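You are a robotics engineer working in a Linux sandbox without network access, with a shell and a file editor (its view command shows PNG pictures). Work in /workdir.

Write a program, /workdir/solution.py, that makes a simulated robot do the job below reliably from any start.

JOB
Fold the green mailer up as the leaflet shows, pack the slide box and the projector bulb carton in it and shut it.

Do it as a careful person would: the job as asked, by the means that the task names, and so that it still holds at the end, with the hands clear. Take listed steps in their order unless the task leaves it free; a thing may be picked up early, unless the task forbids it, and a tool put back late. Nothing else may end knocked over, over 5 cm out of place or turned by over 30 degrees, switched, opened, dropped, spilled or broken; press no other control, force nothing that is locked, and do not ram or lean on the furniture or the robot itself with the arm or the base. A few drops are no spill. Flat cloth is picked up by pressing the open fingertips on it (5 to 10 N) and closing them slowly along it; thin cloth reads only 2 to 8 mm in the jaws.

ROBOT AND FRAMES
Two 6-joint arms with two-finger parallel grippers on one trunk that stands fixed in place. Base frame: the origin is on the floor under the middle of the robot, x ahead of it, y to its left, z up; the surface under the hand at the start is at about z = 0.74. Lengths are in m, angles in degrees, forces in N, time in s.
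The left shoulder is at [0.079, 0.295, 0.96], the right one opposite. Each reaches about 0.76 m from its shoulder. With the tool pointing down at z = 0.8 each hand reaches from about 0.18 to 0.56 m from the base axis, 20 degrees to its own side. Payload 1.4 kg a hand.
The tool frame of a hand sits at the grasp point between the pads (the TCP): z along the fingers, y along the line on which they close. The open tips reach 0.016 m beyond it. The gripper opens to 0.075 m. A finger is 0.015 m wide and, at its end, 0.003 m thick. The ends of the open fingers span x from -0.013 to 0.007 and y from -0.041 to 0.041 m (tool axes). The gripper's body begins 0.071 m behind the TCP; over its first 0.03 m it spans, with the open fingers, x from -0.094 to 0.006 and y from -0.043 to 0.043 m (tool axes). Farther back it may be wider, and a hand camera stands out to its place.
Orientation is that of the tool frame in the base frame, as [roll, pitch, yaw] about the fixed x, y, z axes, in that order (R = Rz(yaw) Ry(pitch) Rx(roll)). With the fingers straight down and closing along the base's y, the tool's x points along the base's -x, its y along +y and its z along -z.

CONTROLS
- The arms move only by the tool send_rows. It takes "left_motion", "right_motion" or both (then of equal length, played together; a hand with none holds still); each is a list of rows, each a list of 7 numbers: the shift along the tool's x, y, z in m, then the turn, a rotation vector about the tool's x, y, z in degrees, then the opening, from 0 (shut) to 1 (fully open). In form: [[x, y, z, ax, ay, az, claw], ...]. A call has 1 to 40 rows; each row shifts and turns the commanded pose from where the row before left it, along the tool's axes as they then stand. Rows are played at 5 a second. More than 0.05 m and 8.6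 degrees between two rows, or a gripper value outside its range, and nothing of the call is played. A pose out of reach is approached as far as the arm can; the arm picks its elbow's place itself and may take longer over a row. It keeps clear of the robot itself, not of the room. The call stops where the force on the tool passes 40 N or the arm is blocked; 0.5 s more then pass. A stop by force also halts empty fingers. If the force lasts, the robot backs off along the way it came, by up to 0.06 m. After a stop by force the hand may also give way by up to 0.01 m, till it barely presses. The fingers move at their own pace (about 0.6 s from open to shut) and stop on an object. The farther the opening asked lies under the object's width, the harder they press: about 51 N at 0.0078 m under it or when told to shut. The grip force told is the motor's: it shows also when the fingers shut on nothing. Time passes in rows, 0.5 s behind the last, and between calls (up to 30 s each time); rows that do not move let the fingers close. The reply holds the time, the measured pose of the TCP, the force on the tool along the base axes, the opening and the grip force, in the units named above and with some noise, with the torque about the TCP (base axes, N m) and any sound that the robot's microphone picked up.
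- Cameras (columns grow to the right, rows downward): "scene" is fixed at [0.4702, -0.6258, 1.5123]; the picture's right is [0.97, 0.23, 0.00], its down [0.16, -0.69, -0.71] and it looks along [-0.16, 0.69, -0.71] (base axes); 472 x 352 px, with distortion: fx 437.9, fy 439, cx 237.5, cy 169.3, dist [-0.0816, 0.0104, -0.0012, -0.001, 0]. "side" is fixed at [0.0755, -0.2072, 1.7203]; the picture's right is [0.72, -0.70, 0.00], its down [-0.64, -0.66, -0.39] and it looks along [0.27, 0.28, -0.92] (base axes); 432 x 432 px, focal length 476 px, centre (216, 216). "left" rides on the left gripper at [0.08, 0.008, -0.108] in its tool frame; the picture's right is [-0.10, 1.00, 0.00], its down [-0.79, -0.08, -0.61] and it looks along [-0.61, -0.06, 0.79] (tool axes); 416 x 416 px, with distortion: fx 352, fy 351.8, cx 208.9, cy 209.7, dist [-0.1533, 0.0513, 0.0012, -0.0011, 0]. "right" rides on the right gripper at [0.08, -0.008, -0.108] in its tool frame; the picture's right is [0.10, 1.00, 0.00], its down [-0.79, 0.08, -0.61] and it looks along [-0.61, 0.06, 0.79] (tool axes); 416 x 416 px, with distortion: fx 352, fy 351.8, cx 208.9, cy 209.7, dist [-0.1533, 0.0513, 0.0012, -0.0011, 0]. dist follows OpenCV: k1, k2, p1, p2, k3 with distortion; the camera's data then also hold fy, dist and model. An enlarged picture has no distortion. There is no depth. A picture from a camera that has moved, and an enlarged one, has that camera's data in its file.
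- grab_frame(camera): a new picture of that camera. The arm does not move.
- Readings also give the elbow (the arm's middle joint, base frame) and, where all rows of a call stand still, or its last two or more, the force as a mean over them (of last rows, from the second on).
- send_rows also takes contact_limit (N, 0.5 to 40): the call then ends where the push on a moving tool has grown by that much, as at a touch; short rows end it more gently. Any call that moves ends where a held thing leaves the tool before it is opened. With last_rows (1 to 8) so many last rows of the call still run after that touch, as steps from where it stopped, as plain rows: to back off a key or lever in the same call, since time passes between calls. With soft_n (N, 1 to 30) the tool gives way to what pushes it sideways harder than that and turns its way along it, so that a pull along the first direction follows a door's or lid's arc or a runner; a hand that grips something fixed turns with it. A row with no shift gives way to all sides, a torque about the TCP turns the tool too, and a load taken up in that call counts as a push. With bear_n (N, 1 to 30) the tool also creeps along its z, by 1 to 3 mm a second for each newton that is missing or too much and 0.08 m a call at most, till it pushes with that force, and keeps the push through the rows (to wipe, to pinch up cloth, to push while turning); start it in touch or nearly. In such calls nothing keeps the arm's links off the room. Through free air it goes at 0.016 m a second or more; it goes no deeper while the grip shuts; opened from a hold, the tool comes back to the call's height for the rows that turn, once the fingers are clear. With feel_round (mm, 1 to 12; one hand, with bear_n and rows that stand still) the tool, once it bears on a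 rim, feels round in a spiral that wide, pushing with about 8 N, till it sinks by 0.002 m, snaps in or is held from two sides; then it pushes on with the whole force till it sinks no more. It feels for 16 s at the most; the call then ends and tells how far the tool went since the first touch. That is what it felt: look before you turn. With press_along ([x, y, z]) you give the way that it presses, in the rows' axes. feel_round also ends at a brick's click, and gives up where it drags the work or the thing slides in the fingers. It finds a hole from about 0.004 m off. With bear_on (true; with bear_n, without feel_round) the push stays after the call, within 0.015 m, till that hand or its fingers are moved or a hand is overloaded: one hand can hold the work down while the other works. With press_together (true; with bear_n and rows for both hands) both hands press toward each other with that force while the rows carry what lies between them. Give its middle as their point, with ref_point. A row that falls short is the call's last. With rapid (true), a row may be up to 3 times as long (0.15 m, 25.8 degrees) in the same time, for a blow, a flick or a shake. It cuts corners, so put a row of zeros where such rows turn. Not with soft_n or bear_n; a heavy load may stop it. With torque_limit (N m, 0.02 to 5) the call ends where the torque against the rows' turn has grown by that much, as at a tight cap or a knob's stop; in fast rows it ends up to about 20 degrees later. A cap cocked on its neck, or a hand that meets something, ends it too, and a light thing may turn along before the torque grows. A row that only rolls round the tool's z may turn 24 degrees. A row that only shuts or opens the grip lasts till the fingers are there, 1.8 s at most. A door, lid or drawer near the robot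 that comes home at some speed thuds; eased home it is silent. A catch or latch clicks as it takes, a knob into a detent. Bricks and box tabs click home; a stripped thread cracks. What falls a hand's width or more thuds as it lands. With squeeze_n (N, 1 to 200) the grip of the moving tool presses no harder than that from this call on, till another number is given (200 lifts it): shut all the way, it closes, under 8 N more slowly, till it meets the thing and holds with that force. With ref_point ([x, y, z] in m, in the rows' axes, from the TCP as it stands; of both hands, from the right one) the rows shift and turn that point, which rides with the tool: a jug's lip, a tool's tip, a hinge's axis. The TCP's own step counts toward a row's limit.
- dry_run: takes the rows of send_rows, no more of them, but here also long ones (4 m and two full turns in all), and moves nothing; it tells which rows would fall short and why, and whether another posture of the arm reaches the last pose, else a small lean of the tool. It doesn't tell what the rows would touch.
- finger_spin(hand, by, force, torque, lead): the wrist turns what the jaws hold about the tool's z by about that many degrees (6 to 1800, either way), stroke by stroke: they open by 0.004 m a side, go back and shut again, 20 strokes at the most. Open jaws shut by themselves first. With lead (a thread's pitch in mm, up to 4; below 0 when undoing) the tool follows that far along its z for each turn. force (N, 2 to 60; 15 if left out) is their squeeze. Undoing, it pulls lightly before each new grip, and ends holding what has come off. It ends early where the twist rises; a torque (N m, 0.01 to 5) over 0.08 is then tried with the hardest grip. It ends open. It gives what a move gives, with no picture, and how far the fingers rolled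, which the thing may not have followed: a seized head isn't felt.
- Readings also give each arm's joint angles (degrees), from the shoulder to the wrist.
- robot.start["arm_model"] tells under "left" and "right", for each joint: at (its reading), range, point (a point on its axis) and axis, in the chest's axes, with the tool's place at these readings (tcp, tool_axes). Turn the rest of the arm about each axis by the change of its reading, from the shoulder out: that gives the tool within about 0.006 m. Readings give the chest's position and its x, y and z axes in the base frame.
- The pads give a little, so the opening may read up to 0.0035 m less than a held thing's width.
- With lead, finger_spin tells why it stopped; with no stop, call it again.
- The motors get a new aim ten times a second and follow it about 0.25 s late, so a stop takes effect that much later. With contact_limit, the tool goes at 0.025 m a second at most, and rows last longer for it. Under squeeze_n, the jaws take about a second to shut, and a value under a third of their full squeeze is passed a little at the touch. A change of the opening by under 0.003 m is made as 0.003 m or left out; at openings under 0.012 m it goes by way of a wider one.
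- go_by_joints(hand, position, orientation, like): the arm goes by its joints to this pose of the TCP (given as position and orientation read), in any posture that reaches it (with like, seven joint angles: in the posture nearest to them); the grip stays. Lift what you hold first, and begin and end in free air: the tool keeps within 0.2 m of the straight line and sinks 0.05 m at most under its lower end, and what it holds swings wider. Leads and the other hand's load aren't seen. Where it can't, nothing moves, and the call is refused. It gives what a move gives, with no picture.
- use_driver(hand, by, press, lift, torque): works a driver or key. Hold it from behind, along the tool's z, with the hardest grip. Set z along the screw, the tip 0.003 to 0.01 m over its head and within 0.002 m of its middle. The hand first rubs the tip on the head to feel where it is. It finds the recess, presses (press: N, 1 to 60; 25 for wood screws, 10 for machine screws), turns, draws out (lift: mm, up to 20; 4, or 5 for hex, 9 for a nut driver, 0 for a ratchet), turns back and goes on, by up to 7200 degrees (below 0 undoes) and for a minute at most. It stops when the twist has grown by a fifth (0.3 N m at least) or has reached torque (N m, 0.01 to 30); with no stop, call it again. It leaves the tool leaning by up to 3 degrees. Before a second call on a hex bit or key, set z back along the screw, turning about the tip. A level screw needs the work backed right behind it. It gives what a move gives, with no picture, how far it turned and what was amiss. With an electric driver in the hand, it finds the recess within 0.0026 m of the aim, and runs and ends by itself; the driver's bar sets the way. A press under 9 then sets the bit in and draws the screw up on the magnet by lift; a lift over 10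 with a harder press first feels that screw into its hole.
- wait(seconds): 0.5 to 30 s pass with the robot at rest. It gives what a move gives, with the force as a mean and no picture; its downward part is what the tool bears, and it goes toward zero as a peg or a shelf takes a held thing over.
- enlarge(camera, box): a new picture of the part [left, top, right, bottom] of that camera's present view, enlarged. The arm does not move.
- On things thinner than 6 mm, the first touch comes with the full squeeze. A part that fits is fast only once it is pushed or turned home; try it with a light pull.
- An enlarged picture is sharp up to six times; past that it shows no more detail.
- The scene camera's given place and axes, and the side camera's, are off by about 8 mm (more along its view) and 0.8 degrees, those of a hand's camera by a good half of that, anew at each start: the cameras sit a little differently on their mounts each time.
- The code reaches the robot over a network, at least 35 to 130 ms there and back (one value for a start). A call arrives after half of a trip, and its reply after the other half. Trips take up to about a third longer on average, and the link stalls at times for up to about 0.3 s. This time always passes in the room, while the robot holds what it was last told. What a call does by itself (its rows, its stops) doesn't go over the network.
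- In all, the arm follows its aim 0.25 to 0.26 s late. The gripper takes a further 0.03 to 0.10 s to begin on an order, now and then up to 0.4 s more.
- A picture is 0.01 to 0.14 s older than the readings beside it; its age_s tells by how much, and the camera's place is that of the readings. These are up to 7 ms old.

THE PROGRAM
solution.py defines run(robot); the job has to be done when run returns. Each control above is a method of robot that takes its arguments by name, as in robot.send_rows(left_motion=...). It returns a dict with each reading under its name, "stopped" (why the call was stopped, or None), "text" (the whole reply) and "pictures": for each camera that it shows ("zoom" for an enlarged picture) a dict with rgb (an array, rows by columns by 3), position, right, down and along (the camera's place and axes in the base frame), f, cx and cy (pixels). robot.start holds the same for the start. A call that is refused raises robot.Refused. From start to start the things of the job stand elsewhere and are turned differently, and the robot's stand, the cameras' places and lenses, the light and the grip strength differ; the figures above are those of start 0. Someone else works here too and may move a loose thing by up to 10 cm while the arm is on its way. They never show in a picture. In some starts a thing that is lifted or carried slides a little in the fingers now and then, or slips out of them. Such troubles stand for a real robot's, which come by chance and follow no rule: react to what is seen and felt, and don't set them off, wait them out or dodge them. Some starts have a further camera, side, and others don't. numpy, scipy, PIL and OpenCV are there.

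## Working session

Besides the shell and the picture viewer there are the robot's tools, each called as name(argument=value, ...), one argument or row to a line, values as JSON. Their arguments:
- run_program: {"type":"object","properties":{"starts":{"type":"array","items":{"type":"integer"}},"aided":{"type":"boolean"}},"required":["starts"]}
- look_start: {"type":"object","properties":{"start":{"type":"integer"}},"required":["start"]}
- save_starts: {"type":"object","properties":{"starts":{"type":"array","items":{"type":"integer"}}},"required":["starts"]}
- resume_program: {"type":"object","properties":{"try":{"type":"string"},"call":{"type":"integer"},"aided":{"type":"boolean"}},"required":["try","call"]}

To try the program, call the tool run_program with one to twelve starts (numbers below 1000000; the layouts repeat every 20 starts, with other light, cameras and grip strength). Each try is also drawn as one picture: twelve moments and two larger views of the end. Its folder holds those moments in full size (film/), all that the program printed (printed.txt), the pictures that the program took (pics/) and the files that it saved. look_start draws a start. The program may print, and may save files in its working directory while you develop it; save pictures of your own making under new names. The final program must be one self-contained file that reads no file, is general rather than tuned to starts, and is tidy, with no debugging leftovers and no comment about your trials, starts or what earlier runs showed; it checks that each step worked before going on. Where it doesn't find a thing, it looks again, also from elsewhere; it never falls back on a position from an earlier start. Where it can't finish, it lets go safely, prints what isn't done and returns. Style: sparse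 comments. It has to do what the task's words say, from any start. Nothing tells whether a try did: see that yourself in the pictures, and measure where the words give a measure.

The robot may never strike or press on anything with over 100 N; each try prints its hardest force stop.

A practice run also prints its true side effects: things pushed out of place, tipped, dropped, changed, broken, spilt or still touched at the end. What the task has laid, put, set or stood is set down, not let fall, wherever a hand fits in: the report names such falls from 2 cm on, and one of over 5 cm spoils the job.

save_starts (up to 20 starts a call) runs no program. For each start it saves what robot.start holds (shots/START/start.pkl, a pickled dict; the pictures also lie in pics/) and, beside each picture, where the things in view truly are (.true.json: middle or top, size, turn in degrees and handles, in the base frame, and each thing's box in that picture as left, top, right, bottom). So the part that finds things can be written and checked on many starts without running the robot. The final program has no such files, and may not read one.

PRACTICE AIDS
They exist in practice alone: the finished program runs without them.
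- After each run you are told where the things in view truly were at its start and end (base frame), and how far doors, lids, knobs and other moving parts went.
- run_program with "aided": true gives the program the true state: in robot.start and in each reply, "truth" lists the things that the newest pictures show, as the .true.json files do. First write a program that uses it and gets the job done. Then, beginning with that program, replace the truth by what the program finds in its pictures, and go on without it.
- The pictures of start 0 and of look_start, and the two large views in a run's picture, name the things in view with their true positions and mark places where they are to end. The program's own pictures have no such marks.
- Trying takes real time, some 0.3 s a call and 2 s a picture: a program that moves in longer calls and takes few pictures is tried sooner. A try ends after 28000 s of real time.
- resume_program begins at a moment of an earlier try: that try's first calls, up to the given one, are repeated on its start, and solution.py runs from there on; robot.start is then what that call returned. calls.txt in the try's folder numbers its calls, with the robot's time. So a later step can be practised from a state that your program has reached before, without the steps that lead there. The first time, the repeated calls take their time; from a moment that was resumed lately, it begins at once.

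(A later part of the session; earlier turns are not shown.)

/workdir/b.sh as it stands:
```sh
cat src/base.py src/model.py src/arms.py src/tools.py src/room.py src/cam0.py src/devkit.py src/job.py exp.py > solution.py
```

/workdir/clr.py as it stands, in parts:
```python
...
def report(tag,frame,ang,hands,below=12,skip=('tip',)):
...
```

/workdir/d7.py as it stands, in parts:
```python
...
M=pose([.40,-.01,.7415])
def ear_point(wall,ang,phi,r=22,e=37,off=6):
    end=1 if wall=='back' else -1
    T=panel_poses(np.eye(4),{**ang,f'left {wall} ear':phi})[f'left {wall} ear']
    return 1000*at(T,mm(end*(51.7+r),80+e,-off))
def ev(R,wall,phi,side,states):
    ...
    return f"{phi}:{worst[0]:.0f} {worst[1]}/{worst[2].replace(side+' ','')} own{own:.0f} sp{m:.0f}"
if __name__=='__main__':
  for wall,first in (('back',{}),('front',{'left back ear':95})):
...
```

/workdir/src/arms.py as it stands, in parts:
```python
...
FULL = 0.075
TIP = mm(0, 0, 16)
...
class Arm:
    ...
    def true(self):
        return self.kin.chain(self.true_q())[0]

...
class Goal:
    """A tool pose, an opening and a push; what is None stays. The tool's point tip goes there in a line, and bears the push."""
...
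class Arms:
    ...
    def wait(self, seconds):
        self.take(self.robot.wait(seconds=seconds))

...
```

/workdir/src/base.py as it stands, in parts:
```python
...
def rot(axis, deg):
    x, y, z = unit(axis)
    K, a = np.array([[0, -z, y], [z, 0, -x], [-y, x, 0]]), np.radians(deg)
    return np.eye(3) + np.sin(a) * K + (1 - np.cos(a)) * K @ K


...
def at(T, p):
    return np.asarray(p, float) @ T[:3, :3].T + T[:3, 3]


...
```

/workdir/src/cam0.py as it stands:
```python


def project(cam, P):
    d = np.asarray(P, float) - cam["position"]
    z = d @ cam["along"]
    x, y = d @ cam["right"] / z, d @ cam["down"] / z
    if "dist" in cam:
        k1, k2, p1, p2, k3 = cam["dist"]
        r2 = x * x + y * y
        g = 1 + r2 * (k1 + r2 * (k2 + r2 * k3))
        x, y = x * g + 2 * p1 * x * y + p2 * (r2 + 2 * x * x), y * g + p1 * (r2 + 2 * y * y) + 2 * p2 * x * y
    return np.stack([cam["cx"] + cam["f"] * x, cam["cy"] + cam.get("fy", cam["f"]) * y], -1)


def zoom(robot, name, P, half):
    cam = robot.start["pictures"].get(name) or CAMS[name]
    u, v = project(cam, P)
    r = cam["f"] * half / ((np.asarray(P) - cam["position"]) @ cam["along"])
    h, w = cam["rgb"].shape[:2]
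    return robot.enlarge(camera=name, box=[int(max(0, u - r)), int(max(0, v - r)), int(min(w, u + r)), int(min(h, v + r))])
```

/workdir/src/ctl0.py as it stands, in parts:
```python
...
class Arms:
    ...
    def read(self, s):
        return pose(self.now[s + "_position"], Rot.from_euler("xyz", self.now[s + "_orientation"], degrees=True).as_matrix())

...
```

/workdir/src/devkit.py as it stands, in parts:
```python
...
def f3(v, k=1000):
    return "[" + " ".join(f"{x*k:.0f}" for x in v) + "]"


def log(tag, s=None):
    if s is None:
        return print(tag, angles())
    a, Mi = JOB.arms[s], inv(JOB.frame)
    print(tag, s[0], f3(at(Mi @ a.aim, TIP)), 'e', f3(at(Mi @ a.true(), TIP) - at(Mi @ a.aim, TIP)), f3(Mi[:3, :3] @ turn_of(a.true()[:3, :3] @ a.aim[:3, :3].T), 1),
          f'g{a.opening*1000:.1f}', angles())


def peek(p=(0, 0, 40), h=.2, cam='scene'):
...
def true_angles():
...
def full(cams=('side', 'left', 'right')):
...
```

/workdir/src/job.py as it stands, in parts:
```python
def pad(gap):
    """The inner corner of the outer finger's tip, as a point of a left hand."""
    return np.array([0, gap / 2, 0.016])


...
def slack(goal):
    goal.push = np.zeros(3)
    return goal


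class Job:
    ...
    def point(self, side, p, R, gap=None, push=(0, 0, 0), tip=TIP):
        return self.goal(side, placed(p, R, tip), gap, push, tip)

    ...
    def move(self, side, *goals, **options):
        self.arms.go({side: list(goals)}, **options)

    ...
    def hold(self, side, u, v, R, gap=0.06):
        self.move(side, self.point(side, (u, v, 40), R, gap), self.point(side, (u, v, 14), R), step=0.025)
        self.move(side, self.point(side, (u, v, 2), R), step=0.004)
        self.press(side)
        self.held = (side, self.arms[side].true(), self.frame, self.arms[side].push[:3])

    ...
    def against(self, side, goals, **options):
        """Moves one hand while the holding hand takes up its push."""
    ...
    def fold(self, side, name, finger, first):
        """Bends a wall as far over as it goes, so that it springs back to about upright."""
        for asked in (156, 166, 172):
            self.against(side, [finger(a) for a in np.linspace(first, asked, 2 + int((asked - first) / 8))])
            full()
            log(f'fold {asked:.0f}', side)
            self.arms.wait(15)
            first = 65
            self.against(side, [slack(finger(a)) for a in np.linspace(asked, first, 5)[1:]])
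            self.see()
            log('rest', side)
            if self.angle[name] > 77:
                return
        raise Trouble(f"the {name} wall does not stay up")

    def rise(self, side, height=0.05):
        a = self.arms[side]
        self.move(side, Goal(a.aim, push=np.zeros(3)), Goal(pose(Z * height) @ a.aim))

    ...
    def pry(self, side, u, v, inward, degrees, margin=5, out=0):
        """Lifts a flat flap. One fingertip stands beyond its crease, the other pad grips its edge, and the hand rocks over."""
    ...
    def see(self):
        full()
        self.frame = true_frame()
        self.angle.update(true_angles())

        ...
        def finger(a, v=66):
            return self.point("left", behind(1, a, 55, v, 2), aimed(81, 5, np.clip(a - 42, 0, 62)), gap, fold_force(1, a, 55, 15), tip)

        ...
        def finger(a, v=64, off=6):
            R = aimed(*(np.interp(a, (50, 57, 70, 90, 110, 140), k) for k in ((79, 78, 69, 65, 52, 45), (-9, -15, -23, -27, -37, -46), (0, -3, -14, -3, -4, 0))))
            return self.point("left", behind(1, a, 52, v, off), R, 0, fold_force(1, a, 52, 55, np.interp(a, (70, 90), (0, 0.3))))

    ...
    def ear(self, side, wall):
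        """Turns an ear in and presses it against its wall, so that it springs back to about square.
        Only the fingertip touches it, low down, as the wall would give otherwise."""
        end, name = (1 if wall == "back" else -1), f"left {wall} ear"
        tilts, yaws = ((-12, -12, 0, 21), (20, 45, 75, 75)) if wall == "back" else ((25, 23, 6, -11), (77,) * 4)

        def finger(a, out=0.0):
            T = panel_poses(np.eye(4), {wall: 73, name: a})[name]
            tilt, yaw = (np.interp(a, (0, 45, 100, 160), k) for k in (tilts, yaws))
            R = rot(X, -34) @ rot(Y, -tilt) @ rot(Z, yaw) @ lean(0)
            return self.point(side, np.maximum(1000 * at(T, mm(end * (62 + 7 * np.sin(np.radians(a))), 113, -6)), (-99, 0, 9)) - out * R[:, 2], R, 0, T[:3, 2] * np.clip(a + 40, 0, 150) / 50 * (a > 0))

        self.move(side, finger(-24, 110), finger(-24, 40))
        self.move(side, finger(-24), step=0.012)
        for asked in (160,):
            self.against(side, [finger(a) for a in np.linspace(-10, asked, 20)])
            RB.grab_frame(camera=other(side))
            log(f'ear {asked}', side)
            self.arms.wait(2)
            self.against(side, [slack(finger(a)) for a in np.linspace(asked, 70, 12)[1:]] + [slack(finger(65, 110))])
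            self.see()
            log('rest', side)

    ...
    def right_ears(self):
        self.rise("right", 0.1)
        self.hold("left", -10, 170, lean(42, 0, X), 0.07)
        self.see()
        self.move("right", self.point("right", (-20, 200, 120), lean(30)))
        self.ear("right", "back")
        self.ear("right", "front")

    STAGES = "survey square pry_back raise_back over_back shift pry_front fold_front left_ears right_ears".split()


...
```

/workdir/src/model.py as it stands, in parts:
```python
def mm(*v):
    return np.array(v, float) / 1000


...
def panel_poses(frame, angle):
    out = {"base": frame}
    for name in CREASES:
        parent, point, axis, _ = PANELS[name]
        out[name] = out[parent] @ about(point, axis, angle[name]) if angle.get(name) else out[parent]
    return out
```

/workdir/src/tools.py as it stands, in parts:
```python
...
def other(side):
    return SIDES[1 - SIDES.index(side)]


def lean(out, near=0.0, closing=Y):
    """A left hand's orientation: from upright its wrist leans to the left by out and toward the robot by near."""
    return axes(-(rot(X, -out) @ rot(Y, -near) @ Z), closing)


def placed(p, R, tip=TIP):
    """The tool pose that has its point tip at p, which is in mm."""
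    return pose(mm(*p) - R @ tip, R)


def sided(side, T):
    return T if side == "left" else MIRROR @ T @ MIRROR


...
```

```bash
cd /workdir; python3 - <<'E'
s=open('src/job.py').read()
s=s.replace("{wall: 73, name: a}","{wall: 76, name: a}").replace("mm(end * (62 + 7 * np.sin(np.radians(a))), 113, -6)), (-99, 0, 9))","mm(end * (60 + 9 * np.sin(np.radians(a))), 116.5, -6)), (-99, 0, 8))")
s=s.replace("T[:3, 2] * np.clip(a + 40, 0, 150) / 50 * (a > 0))","T[:3, 2] * np.interp(a, (-10, 10, 50, 80, 170), (0, 3.5, 3.5, 1.8, 2)))")
s=s.replace('''            self.against(side, [finger(a) for a in np.linspace(-10, asked, 20)])
''','''            for part in np.split(np.linspace(-10, asked, 21), 7):
                self.against(side, [finger(a) for a in part])
                RB.grab_frame(camera=other(side))
                A = true_angles()
                print(f"{part[-1]:.0f}:{A.get(f'{side} {wall} ear', -99):.0f}/{A.get(wall, -99):.0f}", f3(at(self.arms[side].true(), TIP) - at(self.arms[side].aim, TIP)), end=' ')
''').replace("(160,)","(166,)").replace('''            RB.grab_frame(camera=other(side))
            log(f'ear {asked}', side)
''','').replace("log('rest', side)\n\n    def left_ears","print('rest', {k: v for k, v in self.angle.items() if k in (wall, f'{side} {wall} ear')})\n\n    def left_ears")
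open('src/job.py','w').write(s)
E
sh b.sh; python3 -c "import solution"
```

```text
(no output)
```

resume_program(
  try="055_start18",
  call=123,
  aided=true,
)

```text
start 18: the program ran to its end; ended at 298 s after 78 calls; force stops 0; side effects: ml box left inner is still touched; picture: runs/062_start18/film.png
truly, at the start (base frame, m): green mailer middle [0.336, -0.103, 0.741], turned -91.0 degrees; slide box middle [0.49, 0.253, 0.749], turned -8.0 degrees; green mailer inside top [0.34, -0.103, 0.743], turned -91.0 degrees; projector bulb carton middle [0.543, -0.367, 0.749], turned -74.0 degrees; pump strainer middle [0.375, 0.65, 0.904], turned -90.0 degrees; pump housing middle [0.384, 0.642, 0.869], turned -90.0 degrees; pump gasket middle [0.375, 0.65, 0.841], turned -90.0 degrees; scrap tray middle [0.45, 0.415, 0.754], turned -90.0 degrees; worn impeller middle [0.27, 0.46, 0.753], turned -90.0 degrees; pump motor middle [0.375, 0.65, 0.828], turned -90.0 degrees; knurled panel nut middle [0.26, -0.551, 0.755], turned -90.0 degrees; knurled panel nut middle [0.26, -0.609, 0.755], turned -90.0 degrees; cartridge fuse middle [0.321, -0.58, 0.761], turned -90.0 degrees; cartridge fuse middle [0.369, -0.58, 0.761], turned -90.0 degrees; fuse parts board middle [0.35, -0.58, 0.752], turned -90.0 degrees; main plug middle [0.44, -0.58, 0.772], turned -90.0 degrees
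truly, at the end (base frame, m): green mailer middle [0.422, -0.013, 0.742], turned -98.0 degrees; slide box middle [0.461, 0.286, 0.749], turned -1.0 degrees; green mailer inside top [0.426, -0.014, 0.743], turned -98.0 degrees; projector bulb carton middle [0.543, -0.367, 0.749], turned -74.0 degrees; green mailer left inner wall middle [0.447, 0.172, 0.741], turned to 0.8 degrees (shut 90.0, open 0.0); green mailer left wall top middle [0.442, 0.137, 0.741], turned to -0.7 degrees (shut 90.0, open 0.0); green mailer left outer wall middle [0.437, 0.102, 0.742], turned to -0.0 degrees (shut 90.0, open 0.0); green mailer left front ear middle [0.391, 0.092, 0.773], turned to 25.3 degrees (shut 90.0, open 0.0); green mailer right lid wing middle [0.499, -0.12, 0.849], turned to 0.1 degrees (shut 90.0, open 0.0); green mailer left back ear middle [0.473, 0.058, 0.778], turned to 97.4 degrees (shut 90.0, open 0.0); green mailer right back ear middle [0.466, -0.122, 0.772], turned to 9.3 degrees (shut 90.0, open 0.0); green mailer right inner wall middle [0.397, -0.198, 0.743], turned to 0.8 degrees (shut 90.0, open 0.0); green mailer right wall top middle [0.402, -0.164, 0.742], turned to -0.1 degrees (shut 90.0, open 0.0); green mailer right outer wall middle [0.406, -0.128, 0.742], turned to 0.4 degrees (shut 90.0, open 0.0); green mailer left lid wing middle [0.524, 0.07, 0.849], turned to -0.1 degrees (shut 90.0, open 0.0); green mailer right front ear middle [0.354, -0.108, 0.772], turned to -1.1 degrees (shut 90.0, open 0.0)
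truly, parts that move: green mailer right inner wall turns from 90 (shut) to 0 (open) degrees: 0.7 at the start, 0.6 to 1 on the way, 0.8 at the end; green mailer right wall top turns from 90 (shut) to 0 (open) degrees: -0.6 at the start, -0.7 to 1 on the way, -0.1 at the end; green mailer right outer wall turns from 90 (shut) to 0 (open) degrees: -0 at the start, -2 to 2.6 on the way, 0.4 at the end; green mailer right front ear turns from 90 (shut) to 0 (open) degrees: -0.8 at the start, -1.2 to -0.8 on the way, -1.1 at the end; green mailer front wall turns from 90 (shut) to 0 (open) degrees: 85.1 at the start, 85 to 109.6 on the way, 85.1 at the end; green mailer right back ear turns from 90 (shut) to 0 (open) degrees: -0.7 at the start, -0.7 to 23.1 on the way, 9.3 at the end; green mailer right lid wing turns from 90 (shut) to 0 (open) degrees: 0.1 at the start, 0.1 to 0.1 on the way, 0.1 at the end; green mailer left front ear turns from 90 (shut) to 0 (open) degrees: -0.8 at the start, -0.8 to 51 on the way, 25.3 at the end
~5 8:18/74 [-10 0 4] 34:43/74 [-9 -1 4] 60:76/74 [-7 -4 4] 87:99/74 [-2 -2 3] 113:125/73 [2 -3 4] 140:147/69 [5 -2 5] 166:172/64 [8 -0 7] rest {'back': 64.9, 'left back ear': 97.5}
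8:14/88 [8 -0 9] 34:37/93 [7 -3 9] 60:50/95 [-2 -1 4] 87:51/95 [-15 8 -7] 113:26/98 [-25 5 -8] 140:26/107 [-19 5 0] 166:26/110 [-19 5 3] rest {'front': 85.2, 'left front ear': 25.3}
== left_ears done at call 169, t=262
8:23/70 [-11 2 2] 34:13/70 [-15 7 4] 60:13/70 [-7 11 6] 87:13/70 [1 6 4] 113:13/70 [6 6 6] 140:13/70 [9 2 6] 166:9/70 [10 -1 6] rest {'back': 64.9, 'right back ear': 9.3}
TROUBLE the right hand cannot reach [ 0.27  -0.169  0.841] ([   8.   33. -172.  -94.   67.  114.])
end Lbaea=97 Lfrea=25 Lin=1 Lto=-1 Rbaea=9 Rfrea=-1 Rin=1 | [0.422, -0.013, 0.742] y-8 t0
```

```bash
cd /workdir; cat > d8.py <<'E'
exec(open('/workdir/d7.py').read().split("if __name__")[0].replace("r=22,e=37","r=18,e=33"))
for wall,S1,S2,opts in (('back',[{'back':66,'front':72},{'back':80,'front':85}],None,((36,(30,50,75,75),(-8,-8,0,21)),(39,(45,55,75,75),(-5,-5,0,18)))),
      ('front',[{'back':64,'front':68,'left back ear':97},{'back':80,'front':85,'left back ear':97}],None,((36,(70,)*4,(10,10,3,-10)),))):
  for out,yaws,tilts in opts:
    print(wall,out,yaws,tilts)
    for phi in (-25,10,30,45,60,90,120,150,170):
        near=np.interp(phi,(0,45,100,160),tilts); yaw=np.interp(phi,(0,45,100,160),yaws)
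        R=rot(X,-out)@rot(Y,-near)@rot(Z,yaw)@lean(0)
        print('  ',ev(R,wall,phi,'left',S1),end='')
    print()
    T=M@placed(ear_point(wall,S1[0],170),R)
    for v,ln in ((45,12),(50,10),(40,18)):
      report('',M,{'back':79,'front':84,'right back ear':100,'right front ear':100},{'right':(M@sided('right',placed((-2,v,2),lean(ln,0,X))),.075),'left':(T,0)},6,('tip',))
E
OMP_NUM_THREADS=1 python3 d8.py | cut -c1-420
```

```text
back 36 (30, 50, 75, 75) (-8, -8, 0, 21)
   -25:4 tip/table own-4 sp35   10:0 rail/wing own-1 sp39   30:5 rail/wing own2 sp43   45:5 rail/wing own3 sp46   60:1 rail/wing own5 sp52   90:2 rail/wing own5 sp33   120:8 rail/wing own6 sp19   150:11 rail/wing own7 sp11   170:6 finger/back own4 sp8
 | r q[37, 44, 94, 34, 80, -53] sp54 finger/front:-3 rail/lid:3 | l q[20, 41, 124, -20, 67, 110] sp8 finger/Lback ear:-2 finger/back:2 rail/Lwing:3 | LR cam/box:24
 | r q[37, 45, 94, 36, 82, -53] sp52 finger/front:-2 rail/lid:3 | l q[20, 41, 124, -20, 67, 110] sp8 finger/Lback ear:-2 finger/back:2 rail/Lwing:3 | LR cam/box:26
 | r q[35, 42, 99, 29, 75, -54] sp59 finger/front:-3 rail/lid:3 rail/Rwing:6 | l q[20, 41, 124, -20, 67, 110] sp8 finger/Lback ear:-2 finger/back:2 rail/Lwing:3 | LR cam/box:27
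back 39 (45, 55, 75, 75) (-5, -5, 0, 18)
   -25:3 finger/table own-5 sp44   10:9 finger/table own-2 sp48   30:11 finger/table own1 sp49   45:10 rail/wing own3 sp49   60:8 rail/wing own5 sp49   90:5 rail/wing own6 sp33   120:8 rail/wing own6 sp20   150:8 rail/wing own7 sp11   170:2 rail/wing own3 sp9
 | r q[37, 44, 94, 34, 80, -53] sp54 finger/front:-3 rail/lid:3 | l q[19, 42, 122, -18, 62, 109] sp9 finger/Lback ear:-6 rail/Lwing:-2 finger/back:0 | LR cam/box:31
 | r q[37, 45, 94, 36, 82, -53] sp52 finger/front:-2 rail/lid:3 | l q[19, 42, 122, -18, 62, 109] sp9 finger/Lback ear:-6 rail/Lwing:-2 finger/back:0 | LR cam/box:33
 | r q[35, 42, 99, 29, 75, -54] sp59 finger/front:-3 rail/lid:3 rail/Rwing:6 | l q[19, 42, 122, -18, 62, 109] sp9 finger/Lback ear:-6 rail/Lwing:-2 finger/back:0 | LR cam/box:35
front 36 (70, 70, 70, 70) (10, 10, 3, -10)
   -25:5 finger/table own-5 sp25   10:12 finger/table own0 sp27   30:14 finger/table own3 sp27   45:15 finger/table own4 sp27   60:15 finger/table own4 sp27   90:15 finger/table own6 sp28   120:14 finger/table own5 sp29   150:11 finger/table own3 sp31   170:6 tip/front own2 sp31
 | r q[37, 44, 94, 34, 80, -53] sp54 finger/front:-3 rail/lid:3 | l q[20, 43, 112, 22, 53, 88] sp30 finger/front:1 finger/Lfront ear:2 | LR finger/finger:41
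 | r q[37, 45, 94, 36, 82, -53] sp52 finger/front:-2 rail/lid:3 | l q[20, 43, 112, 22, 53, 88] sp30 finger/front:1 finger/Lfront ear:2 | LR finger/finger:41
 | r q[35, 42, 99, 29, 75, -54] sp59 finger/front:-3 rail/lid:3 rail/Rwing:6 | l q[20, 43, 112, 22, 53, 88] sp30 finger/front:1 finger/Lfront ear:2 | LR finger/finger:48
```

```bash
cd /workdir; python3 - <<'E'
s=open('src/job.py').read()
s=s.replace("((-12, -12, 0, 21), (20, 45, 75, 75)) if wall == \"back\" else ((25, 23, 6, -11), (77,) * 4)","((-5, -5, 0, 19), (45, 55, 75, 75)) if wall == \"back\" else ((12, 12, 3, -10), (70,) * 4)")
s=s.replace("rot(X, -34) @ rot(Y, -tilt)","rot(X, -37) @ rot(Y, -tilt)").replace("{wall: 76, name: a}","{wall: 78, name: a}")
s=s.replace("mm(end * (60 + 9 * np.sin(np.radians(a))), 116.5, -6)), (-99, 0, 8))","mm(end * 69, 112, -6)), (-99, 0, 14))").replace("(0, 3.5, 3.5, 1.8, 2)","(0, 3, 3, 1.8, 1.8)").replace("(166,)","(163,)").replace("finger(-24","finger(-28")
a=s.index('    def left_ears'); b=s.index('    STAGES = ')
s=s[:a]+'''    def ears(self, side):
        """The other hand stands in the box, where its fingers also keep the walls from passing upright."""
        holder, R = other(side), lean(15, 0, X)
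        self.move(side, self.point(side, (-30, 210, 120), lean(30)))
        self.rise(holder, 0.09)
        self.move(holder, self.point(holder, (-5, 120, 100), R, 0.05), self.point(holder, (0, 45, 90), R))
        self.hold(holder, 0, 45, R, FULL)
        self.see()
        log('braced')
        self.ear(side, "back")
        self.ear(side, "front")

    def left_ears(self):
        self.ears("left")

    def right_ears(self):
        self.rise("right", 0.09)
        self.ears("right")

'''+s[b:]
s=s.replace('''        self.rise(holder, 0.09)
''','''        self.rise(holder, max(0, 0.84 - self.arms[holder].aim[2, 3]))
''')
open('src/job.py','w').write(s)
E
sh b.sh; python3 -c "import solution"
```

```text
(no output)
```

resume_program(
  try="055_start18",
  call=123,
  aided=true,
)

```text
start 18: the program ran to its end; ended at 331 s after 111 calls; force stops 0; side effects: ml box is still touched; picture: runs/063_start18/film.png
truly, at the start (base frame, m): green mailer middle [0.336, -0.103, 0.741], turned -91.0 degrees; slide box middle [0.49, 0.253, 0.749], turned -8.0 degrees; green mailer inside top [0.34, -0.103, 0.743], turned -91.0 degrees; projector bulb carton middle [0.543, -0.367, 0.749], turned -74.0 degrees; pump strainer middle [0.375, 0.65, 0.904], turned -90.0 degrees; pump housing middle [0.384, 0.642, 0.869], turned -90.0 degrees; pump gasket middle [0.375, 0.65, 0.841], turned -90.0 degrees; scrap tray middle [0.45, 0.415, 0.754], turned -90.0 degrees; worn impeller middle [0.27, 0.46, 0.753], turned -90.0 degrees; pump motor middle [0.375, 0.65, 0.828], turned -90.0 degrees; knurled panel nut middle [0.26, -0.551, 0.755], turned -90.0 degrees; knurled panel nut middle [0.26, -0.609, 0.755], turned -90.0 degrees; cartridge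 fuse middle [0.321, -0.58, 0.761], turned -90.0 degrees; cartridge fuse middle [0.369, -0.58, 0.761], turned -90.0 degrees; fuse parts board middle [0.35, -0.58, 0.752], turned -90.0 degrees; main plug middle [0.44, -0.58, 0.772], turned -90.0 degrees
truly, at the end (base frame, m): green mailer middle [0.403, -0.008, 0.741], turned -91.0 degrees; slide box middle [0.461, 0.286, 0.749], turned -1.0 degrees; green mailer inside top [0.407, -0.008, 0.743], turned -91.0 degrees; projector bulb carton middle [0.543, -0.367, 0.749], turned -74.0 degrees; green mailer left front ear middle [0.364, 0.073, 0.778], turned to 91.4 degrees (shut 90.0, open 0.0); green mailer left back ear middle [0.452, 0.071, 0.78], turned to 90.3 degrees (shut 90.0, open 0.0); green mailer left outer wall middle [0.405, 0.108, 0.742], turned to 0.0 degrees (shut 90.0, open 0.0); green mailer back wall middle [0.471, -0.009, 0.77], turned to 60.3 degrees (shut 90.0, open 0.0); green mailer front wall middle [0.34, -0.006, 0.772], turned to 69.7 degrees (shut 90.0, open 0.0); green mailer left wall top middle [0.406, 0.144, 0.742], turned to -0.1 degrees (shut 90.0, open 0.0); green mailer right front ear middle [0.36, -0.087, 0.778], turned to 89.1 degrees (shut 90.0, open 0.0); green mailer right inner wall middle [0.399, -0.194, 0.742], turned to 0.5 degrees (shut 90.0, open 0.0); green mailer right wall top middle [0.4, -0.159, 0.742], turned to -0.6 degrees (shut 90.0, open 0.0); green mailer lid middle [0.512, -0.01, 0.841], turned to -0.9 degrees (shut 90.0, open 0.0); green mailer left lid wing middle [0.514, 0.086, 0.84], turned to -1.1 degrees (shut 90.0, open 0.0); green mailer left inner wall middle [0.407, 0.179, 0.742], turned to 0.0 degrees (shut 90.0, open 0.0)
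truly, parts that move: green mailer right inner wall turns from 90 (shut) to 0 (open) degrees: 0.7 at the start, 0.5 to 0.7 on the way, 0.5 at the end; green mailer right wall top turns from 90 (shut) to 0 (open) degrees: -0.6 at the start, -0.6 to -0.6 on the way, -0.6 at the end; green mailer right outer wall turns from 90 (shut) to 0 (open) degrees: -0 at the start, -0 to 0.1 on the way, 0.1 at the end; green mailer right front ear turns from 90 (shut) to 0 (open) degrees: -0.8 at the start, -0.8 to 158.2 on the way, 89.1 at the end; green mailer front wall turns from 90 (shut) to 0 (open) degrees: 85.1 at the start, 69.7 to 85.1 on the way, 69.7 at the end; green mailer right back ear turns from 90 (shut) to 0 (open) degrees: -0.7 at the start, -5.5 to -0.7 on the way, -1.3 at the end; green mailer right lid wing turns from 90 (shut) to 0 (open) degrees: 0.1 at the start, 0.1 to 0.1 on the way, 0.1 at the end; green mailer left front ear turns from 90 (shut) to 0 (open) degrees: -0.8 at the start, -0.8 to 161.9 on the way, 91.4 at the end
braced ba=65 fr=82 Lfrea=-1 Rbaea=-1 Rfrea=-1 | [0.403, -0.009, 0.741] y-2 t0
7:17/78 [-5 -3 2] 33:49/78 [-7 -1 2] 59:77/78 [-6 -3 3] 85:98/78 [-2 -2 2] 111:121/73 [0 -1 3] 137:142/68 [4 -2 6] 163:160/61 [4 1 4] rest {'back': 62.2, 'left back ear': 90.4}
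7:19/82 [5 -1 4] 33:41/82 [-2 -2 3] 59:78/82 [5 -2 7] 85:96/82 [0 -1 3] 111:119/77 [-1 -1 2] 137:141/74 [-4 -2 2] 163:162/72 [-5 1 0] rest {'front': 72.5, 'left front ear': 91.5}
== left_ears done at call 178, t=271
braced ba=62 fr=72 Lbaea=90 Lfrea=92 Lliwi=-1 li=-1 Rbaea=-1 | [0.402, -0.009, 0.741] y-2 t0
7:-1/60 [-14 3 0] 33:-1/60 [-16 8 3] 59:-1/60 [-9 8 4] 85:-1/60 [-1 6 3] 111:-1/60 [3 5 5] 137:-1/60 [7 3 4] 163:-1/60 [10 -0 5] rest {'back': 60.3, 'right back ear': -1.4}
7:14/80 [8 0 3] 33:32/83 [4 2 3] 59:55/83 [2 3 3] 85:77/83 [-3 2 -0] 111:104/80 [-4 0 -1] 137:130/74 [-3 0 -1] 163:158/70 [-3 0 -1] rest {'front': 69.7, 'right front ear': 89.1}
== right_ears done at call 234, t=330
```

```bash
cd /workdir
python3 - <<'E'
s=open('src/job.py').read()
a=s.index('        def finger(a, out=0.0):'); b=s.index('    def ears(self')
s=s[:a]+'''        def finger(a, shift=(0, 0, 0)):
            T = panel_poses(np.eye(4), {wall: 78, name: a})[name]
            tilt, yaw = (np.interp(a, (0, 45, 100, 160), k) for k in (tilts, yaws))
            p = np.maximum(1000 * at(T, mm(end * 69, 112, -6)), (-99, 0, 15)) + shift
            force = np.interp(a, (-10, 10, 50, 80, 170), (0, 3, 3, 1.8, 1.8))
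            return self.point(side, p, rot(X, -37) @ rot(Y, -tilt) @ rot(Z, yaw) @ lean(0), 0, force * T[:3, 2])

        self.move(side, finger(-25, (0, 75, 80)), finger(-25, (10 * end, 45, 15)))
        self.move(side, finger(-25, (10 * end, 0, 0)), finger(-20), step=0.015)
        for asked in (175,):
            self.against(side, [finger(a) for a in np.linspace(-10, asked, 21)])
            RB.grab_frame(camera=other(side))
            log('ear', side)
            self.arms.wait(2)
            self.against(side, [slack(finger(a)) for a in np.linspace(asked, 70, 12)[1:]] + [slack(finger(65, (0, 65, 85)))])
            self.see()
            log('rest')

'''+s[b:]
open('src/job.py','w').write(s)
E
sh b.sh; python3 -c "import solution"
```

```text
(no output)
```

resume_program(
  try="055_start18",
  call=123,
  aided=true,
)

```text
start 18: the program ran to its end; ended at 311 s after 63 calls; force stops 0; side effects: ml box is still touched; picture: runs/064_start18/film.png
truly, at the start (base frame, m): green mailer middle [0.336, -0.103, 0.741], turned -91.0 degrees; slide box middle [0.49, 0.253, 0.749], turned -8.0 degrees; green mailer inside top [0.34, -0.103, 0.743], turned -91.0 degrees; projector bulb carton middle [0.543, -0.367, 0.749], turned -74.0 degrees; pump strainer middle [0.375, 0.65, 0.904], turned -90.0 degrees; pump housing middle [0.384, 0.642, 0.869], turned -90.0 degrees; pump gasket middle [0.375, 0.65, 0.841], turned -90.0 degrees; scrap tray middle [0.45, 0.415, 0.754], turned -90.0 degrees; worn impeller middle [0.27, 0.46, 0.753], turned -90.0 degrees; pump motor middle [0.375, 0.65, 0.828], turned -90.0 degrees; knurled panel nut middle [0.26, -0.551, 0.755], turned -90.0 degrees; knurled panel nut middle [0.26, -0.609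, 0.755], turned -90.0 degrees; cartridge fuse middle [0.321, -0.58, 0.761], turned -90.0 degrees; cartridge fuse middle [0.369, -0.58, 0.761], turned -90.0 degrees; fuse parts board middle [0.35, -0.58, 0.752], turned -90.0 degrees; main plug middle [0.44, -0.58, 0.772], turned -90.0 degrees
truly, at the end (base frame, m): green mailer middle [0.402, -0.009, 0.741], turned -92.0 degrees; slide box middle [0.461, 0.286, 0.749], turned -1.0 degrees; green mailer inside top [0.406, -0.009, 0.743], turned -92.0 degrees; projector bulb carton middle [0.543, -0.367, 0.749], turned -74.0 degrees; green mailer left back ear middle [0.451, 0.067, 0.78], turned to 97.2 degrees (shut 90.0, open 0.0); green mailer left front ear middle [0.363, 0.069, 0.779], turned to 97.5 degrees (shut 90.0, open 0.0); green mailer left outer wall middle [0.406, 0.107, 0.742], turned to 0.0 degrees (shut 90.0, open 0.0); green mailer back wall middle [0.47, -0.011, 0.77], turned to 61.2 degrees (shut 90.0, open 0.0); green mailer front wall middle [0.339, -0.007, 0.771], turned to 68.6 degrees (shut 90.0, open 0.0); green mailer left wall top middle [0.407, 0.143, 0.742], turned to -0.1 degrees (shut 90.0, open 0.0); green mailer right inner wall middle [0.397, -0.196, 0.742], turned to 0.6 degrees (shut 90.0, open 0.0); green mailer right wall top middle [0.398, -0.161, 0.742], turned to -0.6 degrees (shut 90.0, open 0.0); green mailer right front ear middle [0.358, -0.085, 0.779], turned to 97.4 degrees (shut 90.0, open 0.0); green mailer right back ear middle [0.447, -0.089, 0.78], turned to 92.8 degrees (shut 90.0, open 0.0); green mailer lid middle [0.51, -0.012, 0.842], turned to -1.0 degrees (shut 90.0, open 0.0); green mailer right outer wall middle [0.399, -0.125, 0.742], turned to 0.1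 degrees (shut 90.0, open 0.0)
truly, parts that move: green mailer right inner wall turns from 90 (shut) to 0 (open) degrees: 0.7 at the start, 0.6 to 0.7 on the way, 0.6 at the end; green mailer right wall top turns from 90 (shut) to 0 (open) degrees: -0.6 at the start, -0.6 to -0.6 on the way, -0.6 at the end; green mailer right outer wall turns from 90 (shut) to 0 (open) degrees: -0 at the start, -0 to 0.1 on the way, 0.1 at the end; green mailer right front ear turns from 90 (shut) to 0 (open) degrees: -0.8 at the start, -0.8 to 172 on the way, 97.4 at the end; green mailer front wall turns from 90 (shut) to 0 (open) degrees: 85.1 at the start, 65.6 to 85.1 on the way, 68.6 at the end; green mailer right back ear turns from 90 (shut) to 0 (open) degrees: -0.7 at the start, -0.7 to 164.3 on the way, 92.8 at the end; green mailer right lid wing turns from 90 (shut) to 0 (open) degrees: 0.1 at the start, 0.1 to 0.1 on the way, 0.1 at the end; green mailer left front ear turns from 90 (shut) to 0 (open) degrees: -0.8 at the start, -0.8 to 172 on the way, 97.5 at the end
braced ba=65 fr=82 Lfrea=-1 Rbaea=-1 Rfrea=-1 | [0.403, -0.009, 0.741] y-2 t0
ear l [47 49 19] e [3 2 3] [-0 -0 0] g0.0 ba=60 fr=82 Lbaea=172 Lfrea=-1 Lliwi=-1 li=-1 Rbaea=-1 Rfrea=-1 | [0.403, -0.009, 0.741] y-2 t0
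rest ba=62 fr=82 Lbaea=97 Lliwi=-1 Rbaea=-1 Rfrea=-1 | [0.403, -0.009, 0.741] y-2 t0
ear l [-47 49 19] e [-6 1 -0] [0 1 -0] g0.0 ba=62 fr=69 Lbaea=97 Lfrea=172 Rbaea=-1 Rfrea=-1 | [0.403, -0.009, 0.741] y-2 t0
rest ba=62 fr=69 Lfrea=98 Rbaea=-1 Rfrea=-1 | [0.403, -0.009, 0.741] y-2 t0
== left_ears done at call 154, t=261
braced ba=62 fr=70 Lbaea=97 Lfrea=98 Lliwi=-1 li=-1 Rbaea=-1 | [0.403, -0.009, 0.741] y-2 t0
ear r [47 -49 19] e [5 -1 3] [-0 -1 -1] g0.0 ba=56 fr=70 Lbaea=97 Lfrea=98 li=-1 Rbaea=164 Rfrea=-1 | [0.402, -0.009, 0.741] y-2 t0
rest ba=61 fr=70 Lbaea=97 Lfrea=98 li=-1 Rbaea=93 | [0.402, -0.009, 0.741] y-2 t0
ear r [-47 -49 19] e [-4 -2 -1] [-0 1 0] g0.0 ba=61 fr=66 Lbaea=97 Lfrea=98 li=-1 Rbaea=93 Rfrea=172 | [0.402, -0.009, 0.741] y-2 t0
rest ba=61 fr=69 Lbaea=97 Lfrea=98 li=-1 Rbaea=93 Rfrea=97 | [0.402, -0.009, 0.741] y-2 t0
== right_ears done at call 186, t=311
```

```bash
cd /workdir
python3 - <<'E'
s=open('src/job.py').read()
a=s.index('    STAGES = ')
s=s[:a]+'''    def pry_side(self, side):
        self.move(side, self.point(side, (-28, 185, 100), lean(0)))
        for _ in range(2):
            self.pry(side, -28, 218.3, -Y, 28, 4)

    def pry_right(self):
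        self.rise("left", 0.09)
        self.move("left", self.point("left", (-20, 170, 110), lean(15, 0, X)))
        self.pry_side("right")

    def roll(self, side):
        holder = other(side)

        def finger(v, z, out, gap=0.0, push=(0, 0)):
            return self.point(side, (-25, v, z), lean(out), gap, (0, *push), pad(-gap))

        self.move(side, finger(235, 40, 40), finger(222, 5, 40))
        self.move(holder, self.point(holder, (-25, 120, 100), lean(10), 0), self.point(holder, (-25, 38, 90), lean(10)))
        self.hold(holder, -25, 38, lean(10), 0)
        path = []
        for a in range(5, 100, 10):
            r, c, s = np.interp(a, (5, 45, 95), (124, 112, 104)), np.cos(np.radians(a)), np.sin(np.radians(a))
            path.append(finger(83.3 + r * c, r * s - 4, 40, push=np.array([-s, c]) * min(a / 30, 1.3)))
        for a, out, gap in ((125, 32, 0), (145, 22, 0.02), (165, 12, 0.045), (180, 5, 0.06), (200, 0, 0.058), (220, 0, 0.048), (235, 0, 0.039)):
            c, s = np.cos(np.radians(a)), np.sin(np.radians(a))
            r = np.interp(a, (180, 235), (43, 55))
            path.append(finger(78 + r * c + 3 * s, 65 + r * s - 3 * c, out, gap, np.array([-s, c]) * 2.5 * (a < 210)))
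        for k, g in enumerate(path):
            self.against(side, [g])
            RB.grab_frame(camera='side')
            A = true_angles()
            print(k, [round(A.get(f'{side} {n}', -99)) for n in ('outer', 'top', 'inner')], f3(at(self.arms[side].true(), TIP) - at(self.arms[side].aim, TIP)), end=' ')
            if k in (4, 9, 13):
                peek((0, -80, 50), 0.15)
        peek((0, -80, 50), 0.15)
        self.move(side, finger(50, 12, 0, 0.035), finger(62, 10, 0, 0.023), finger(75, 10, 0, 0.01), step=0.004, squeeze_n=20)
        print(self.arms.now["text"][:300])
        full()
        log('closed', side)
        self.move(side, Goal(gap=0), rest=5)
        print(self.arms.now["text"][:300])
        full()
        log('squeezed', side)
        self.move(side, Goal(gap=0.035), rest=3, squeeze_n=200)
        self.rise(side, 0.08)
        self.see()
        log('left', side)

    def roll_right(self):
        self.roll("right")

'''+s[a:]
s=s.replace('left_ears right_ears"','left_ears right_ears pry_right roll_right"')
open('src/job.py','w').write(s)
E
sh b.sh; python3 -c "import solution"
```

```text
(no output)
```

resume_program(
  try="064_start18",
  call=186,
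  aided=true,
)

```text
start 18: the program ran to its end; ended at 396 s after 84 calls; force stops 0; side effects: ml box is still touched; picture: runs/065_start18/film.png
truly, at the start (base frame, m): green mailer middle [0.336, -0.103, 0.741], turned -91.0 degrees; slide box middle [0.49, 0.253, 0.749], turned -8.0 degrees; green mailer inside top [0.34, -0.103, 0.743], turned -91.0 degrees; projector bulb carton middle [0.543, -0.367, 0.749], turned -74.0 degrees; pump strainer middle [0.375, 0.65, 0.904], turned -90.0 degrees; pump housing middle [0.384, 0.642, 0.869], turned -90.0 degrees; pump gasket middle [0.375, 0.65, 0.841], turned -90.0 degrees; scrap tray middle [0.45, 0.415, 0.754], turned -90.0 degrees; worn impeller middle [0.27, 0.46, 0.753], turned -90.0 degrees; pump motor middle [0.375, 0.65, 0.828], turned -90.0 degrees; knurled panel nut middle [0.26, -0.551, 0.755], turned -90.0 degrees; knurled panel nut middle [0.26, -0.609, 0.755], turned -90.0 degrees; cartridge fuse middle [0.321, -0.58, 0.761], turned -90.0 degrees; cartridge fuse middle [0.369, -0.58, 0.761], turned -90.0 degrees; fuse parts board middle [0.35, -0.58, 0.752], turned -90.0 degrees; main plug middle [0.44, -0.58, 0.772], turned -90.0 degrees
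truly, at the end (base frame, m): green mailer middle [0.402, -0.012, 0.741], turned -92.0 degrees; slide box middle [0.461, 0.286, 0.749], turned -1.0 degrees; green mailer inside top [0.406, -0.012, 0.743], turned -92.0 degrees; projector bulb carton middle [0.543, -0.367, 0.749], turned -74.0 degrees; green mailer right inner wall middle [0.399, -0.111, 0.813], turned to 72.5 degrees (shut 90.0, open 0.0); green mailer left front ear middle [0.363, 0.066, 0.779], turned to 97.3 degrees (shut 90.0, open 0.0); green mailer front wall middle [0.34, -0.01, 0.772], turned to 69.1 degrees (shut 90.0, open 0.0); green mailer right front ear middle [0.358, -0.092, 0.779], turned to 86.0 degrees (shut 90.0, open 0.0); green mailer right wall top middle [0.398, -0.138, 0.795], turned to 28.8 degrees (shut 90.0, open 0.0); green mailer left back ear middle [0.45, 0.064, 0.779], turned to 97.0 degrees (shut 90.0, open 0.0); green mailer left outer wall middle [0.406, 0.104, 0.742], turned to 0.2 degrees (shut 90.0, open 0.0); green mailer right outer wall middle [0.399, -0.116, 0.767], turned to 49.9 degrees (shut 90.0, open 0.0); green mailer back wall middle [0.468, -0.014, 0.771], turned to 63.6 degrees (shut 90.0, open 0.0); green mailer right back ear middle [0.445, -0.094, 0.779], turned to 88.3 degrees (shut 90.0, open 0.0); green mailer left wall top middle [0.407, 0.14, 0.742], turned to -0.0 degrees (shut 90.0, open 0.0); green mailer right lid wing middle [0.502, -0.111, 0.844], turned to 0.1 degrees (shut 90.0, open 0.0)
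truly, parts that move: green mailer right inner wall turns from 90 (shut) to 0 (open) degrees: 0.7 at the start, 0.6 to 132.4 on the way, 72.5 at the end; green mailer right wall top turns from 90 (shut) to 0 (open) degrees: -0.6 at the start, -0.6 to 57.5 on the way, 28.8 at the end; green mailer right outer wall turns from 90 (shut) to 0 (open) degrees: -0 at the start, -0.2 to 94.5 on the way, 49.9 at the end; green mailer right front ear turns from 90 (shut) to 0 (open) degrees: -0.8 at the start, -0.8 to 172 on the way, 86 at the end; green mailer front wall turns from 90 (shut) to 0 (open) degrees: 85.1 at the start, 65.6 to 85.1 on the way, 69.1 at the end; green mailer right back ear turns from 90 (shut) to 0 (open) degrees: -0.7 at the start, -0.7 to 164.3 on the way, 88.3 at the end; green mailer right lid wing turns from 90 (shut) to 0 (open) degrees: 0.1 at the start, 0.1 to 0.1 on the way, 0.1 at the end; green mailer left front ear turns from 90 (shut) to 0 (open) degrees: -0.8 at the start, -0.8 to 172 on the way, 97.3 at the end
a=93 Rfrea=97 | [0.402, -0.009, 0.742] y-2 t0
pry1 r [-28 -183 2] e [2 -1 -2] [-0 -0 0] g61.7 Lbaea=97 Lfrea=97 Lliwi=-1 Rbaea=93 Rfrea=97 Rin=5 | [0.402, -0.011, 0.742] y-2 t0
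pry2 r [-28 -179 18] e [-1 1 -3] [0 0 -0] g59.6 Lbaea=97 Lfrea=97 Lliwi=-1 Rbaea=93 Rfrea=97 Rin=31 | [0.402, -0.011, 0.742] y-2 t0
pry3 r [-28 -177 48] e [0 -1 -0] [-1 -0 1] g64.3 Lbaea=97 Lfrea=97 Lliwi=-1 Rbaea=93 Rfrea=97 Rin=12 | [0.402, -0.011, 0.742] y-2 t0
pry0 r [-28 -185 0] e [1 -2 -2] [-1 -0 0] g74.6 Lbaea=97 Lfrea=97 Lliwi=-1 Rbaea=93 Rfrea=97 Rin=12 | [0.402, -0.011, 0.742] y-2 t0
pry1 r [-28 -183 2] e [1 1 -1] [-0 -0 0] g62.3 Lbaea=97 Lfrea=97 Lliwi=-1 Rbaea=93 Rfrea=97 Rin=15 | [0.402, -0.013, 0.742] y-2 t0
pry2 r [-28 -179 18] e [-1 2 -3] [0 -0 -0] g58.8 Lbaea=97 Lfrea=97 Lliwi=-1 Rbaea=93 Rfrea=97 Rin=42 | [0.402, -0.013, 0.742] y-2 t0
pry3 r [-29 -178 48] e [-1 -1 -0] [-0 -0 0] g64.1 Lbaea=97 Lfrea=97 Lliwi=-1 Rbaea=93 Rfrea=97 Rin=19 | [0.403, -0.012, 0.742] y-2 t0
== pry_right done at call 210, t=353
0 [0, 0, 19] [-1 0 -1] 1 [5, 3, 25] [-1 1 -1] 2 [10, 7, 31] [-2 1 -0] 3 [16, 9, 35] [-2 2 1] 4 [24, 11, 38] [-2 2 2] 5 [34, 11, 39] [-1 2 2] 6 [46, 11, 38] [-1 3 1] 7 [59, 9, 34] [-2 3 1] 8 [70, 8, 33] [1 3 2] 9 [81, 8, 32] [1 4 3] 10 [92, 7, 31] [0 4 -2] 11 [94, 12, 41] [0 6 1] 12 [94, 14, 61] [1 7 1] 13 [89, 13, 87] [1 1 -3] 14 [91, 12, 111] [0 -5 -3] 15 [89, 9, 116] [3 2 9] 16 [90, 9, 132] [4 2 9] time: 386.5
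left_position: [0.3765, 0.0218, 0.7608]
left_orientation: [-164.8, -2.1, 179.8]
left_contact_force: [0.6, -0.6, 17.9]
left_wrist_torque: [-0.02, -0.04, -0.01]
left_finger_gap: 0.0
left_grip_force: 44.1
left_joint angles: [32.7, 48.6, 0.0, 89.3, 35.6, 76.1, 33.6]
left_elbow: [0.243, 0.182
closed r [-25 -80 10] e [6 11 8] [2 -2 0] g23.6 ba=64 fr=69 Lbaea=97 Lfrea=97 Rbaea=90 Rfrea=90 Rin=126 Rou=90 Rto=40 | [0.402, -0.012, 0.741] y-2 t0
time: 390.1
left_position: [0.3765, 0.0218, 0.7608]
left_orientation: [-164.9, -2.1, 179.8]
left_contact_force: [1.1, 0.7, 16.5]
left_mean force: [0.21, 0.4, 17.72]
left_wrist_torque: [-0.02, -0.02, 0.01]
left_finger_gap: 0.0
left_grip_force: 44.3
left_joint angles: [32.7, 48.5, 0.0, 89.3, 35.6, 76.
squeezed r [-25 -80 10] e [5 4 6] [1 -1 0] g8.5 ba=64 fr=69 Lbaea=97 Lfrea=97 Rbaea=90 Rfrea=90 Rin=122 Rou=90 Rto=58 | [0.402, -0.012, 0.741] y-2 t0
left r [-24 -80 90] e [-1 1 -1] [0 0 0] g35.5 ba=64 fr=69 Lbaea=97 Lfrea=97 Rbaea=88 Rfrea=86 Rin=72 Rou=50 Rto=29 | [0.402, -0.012, 0.741] y-2 t0
== roll_right done at call 270, t=395
```

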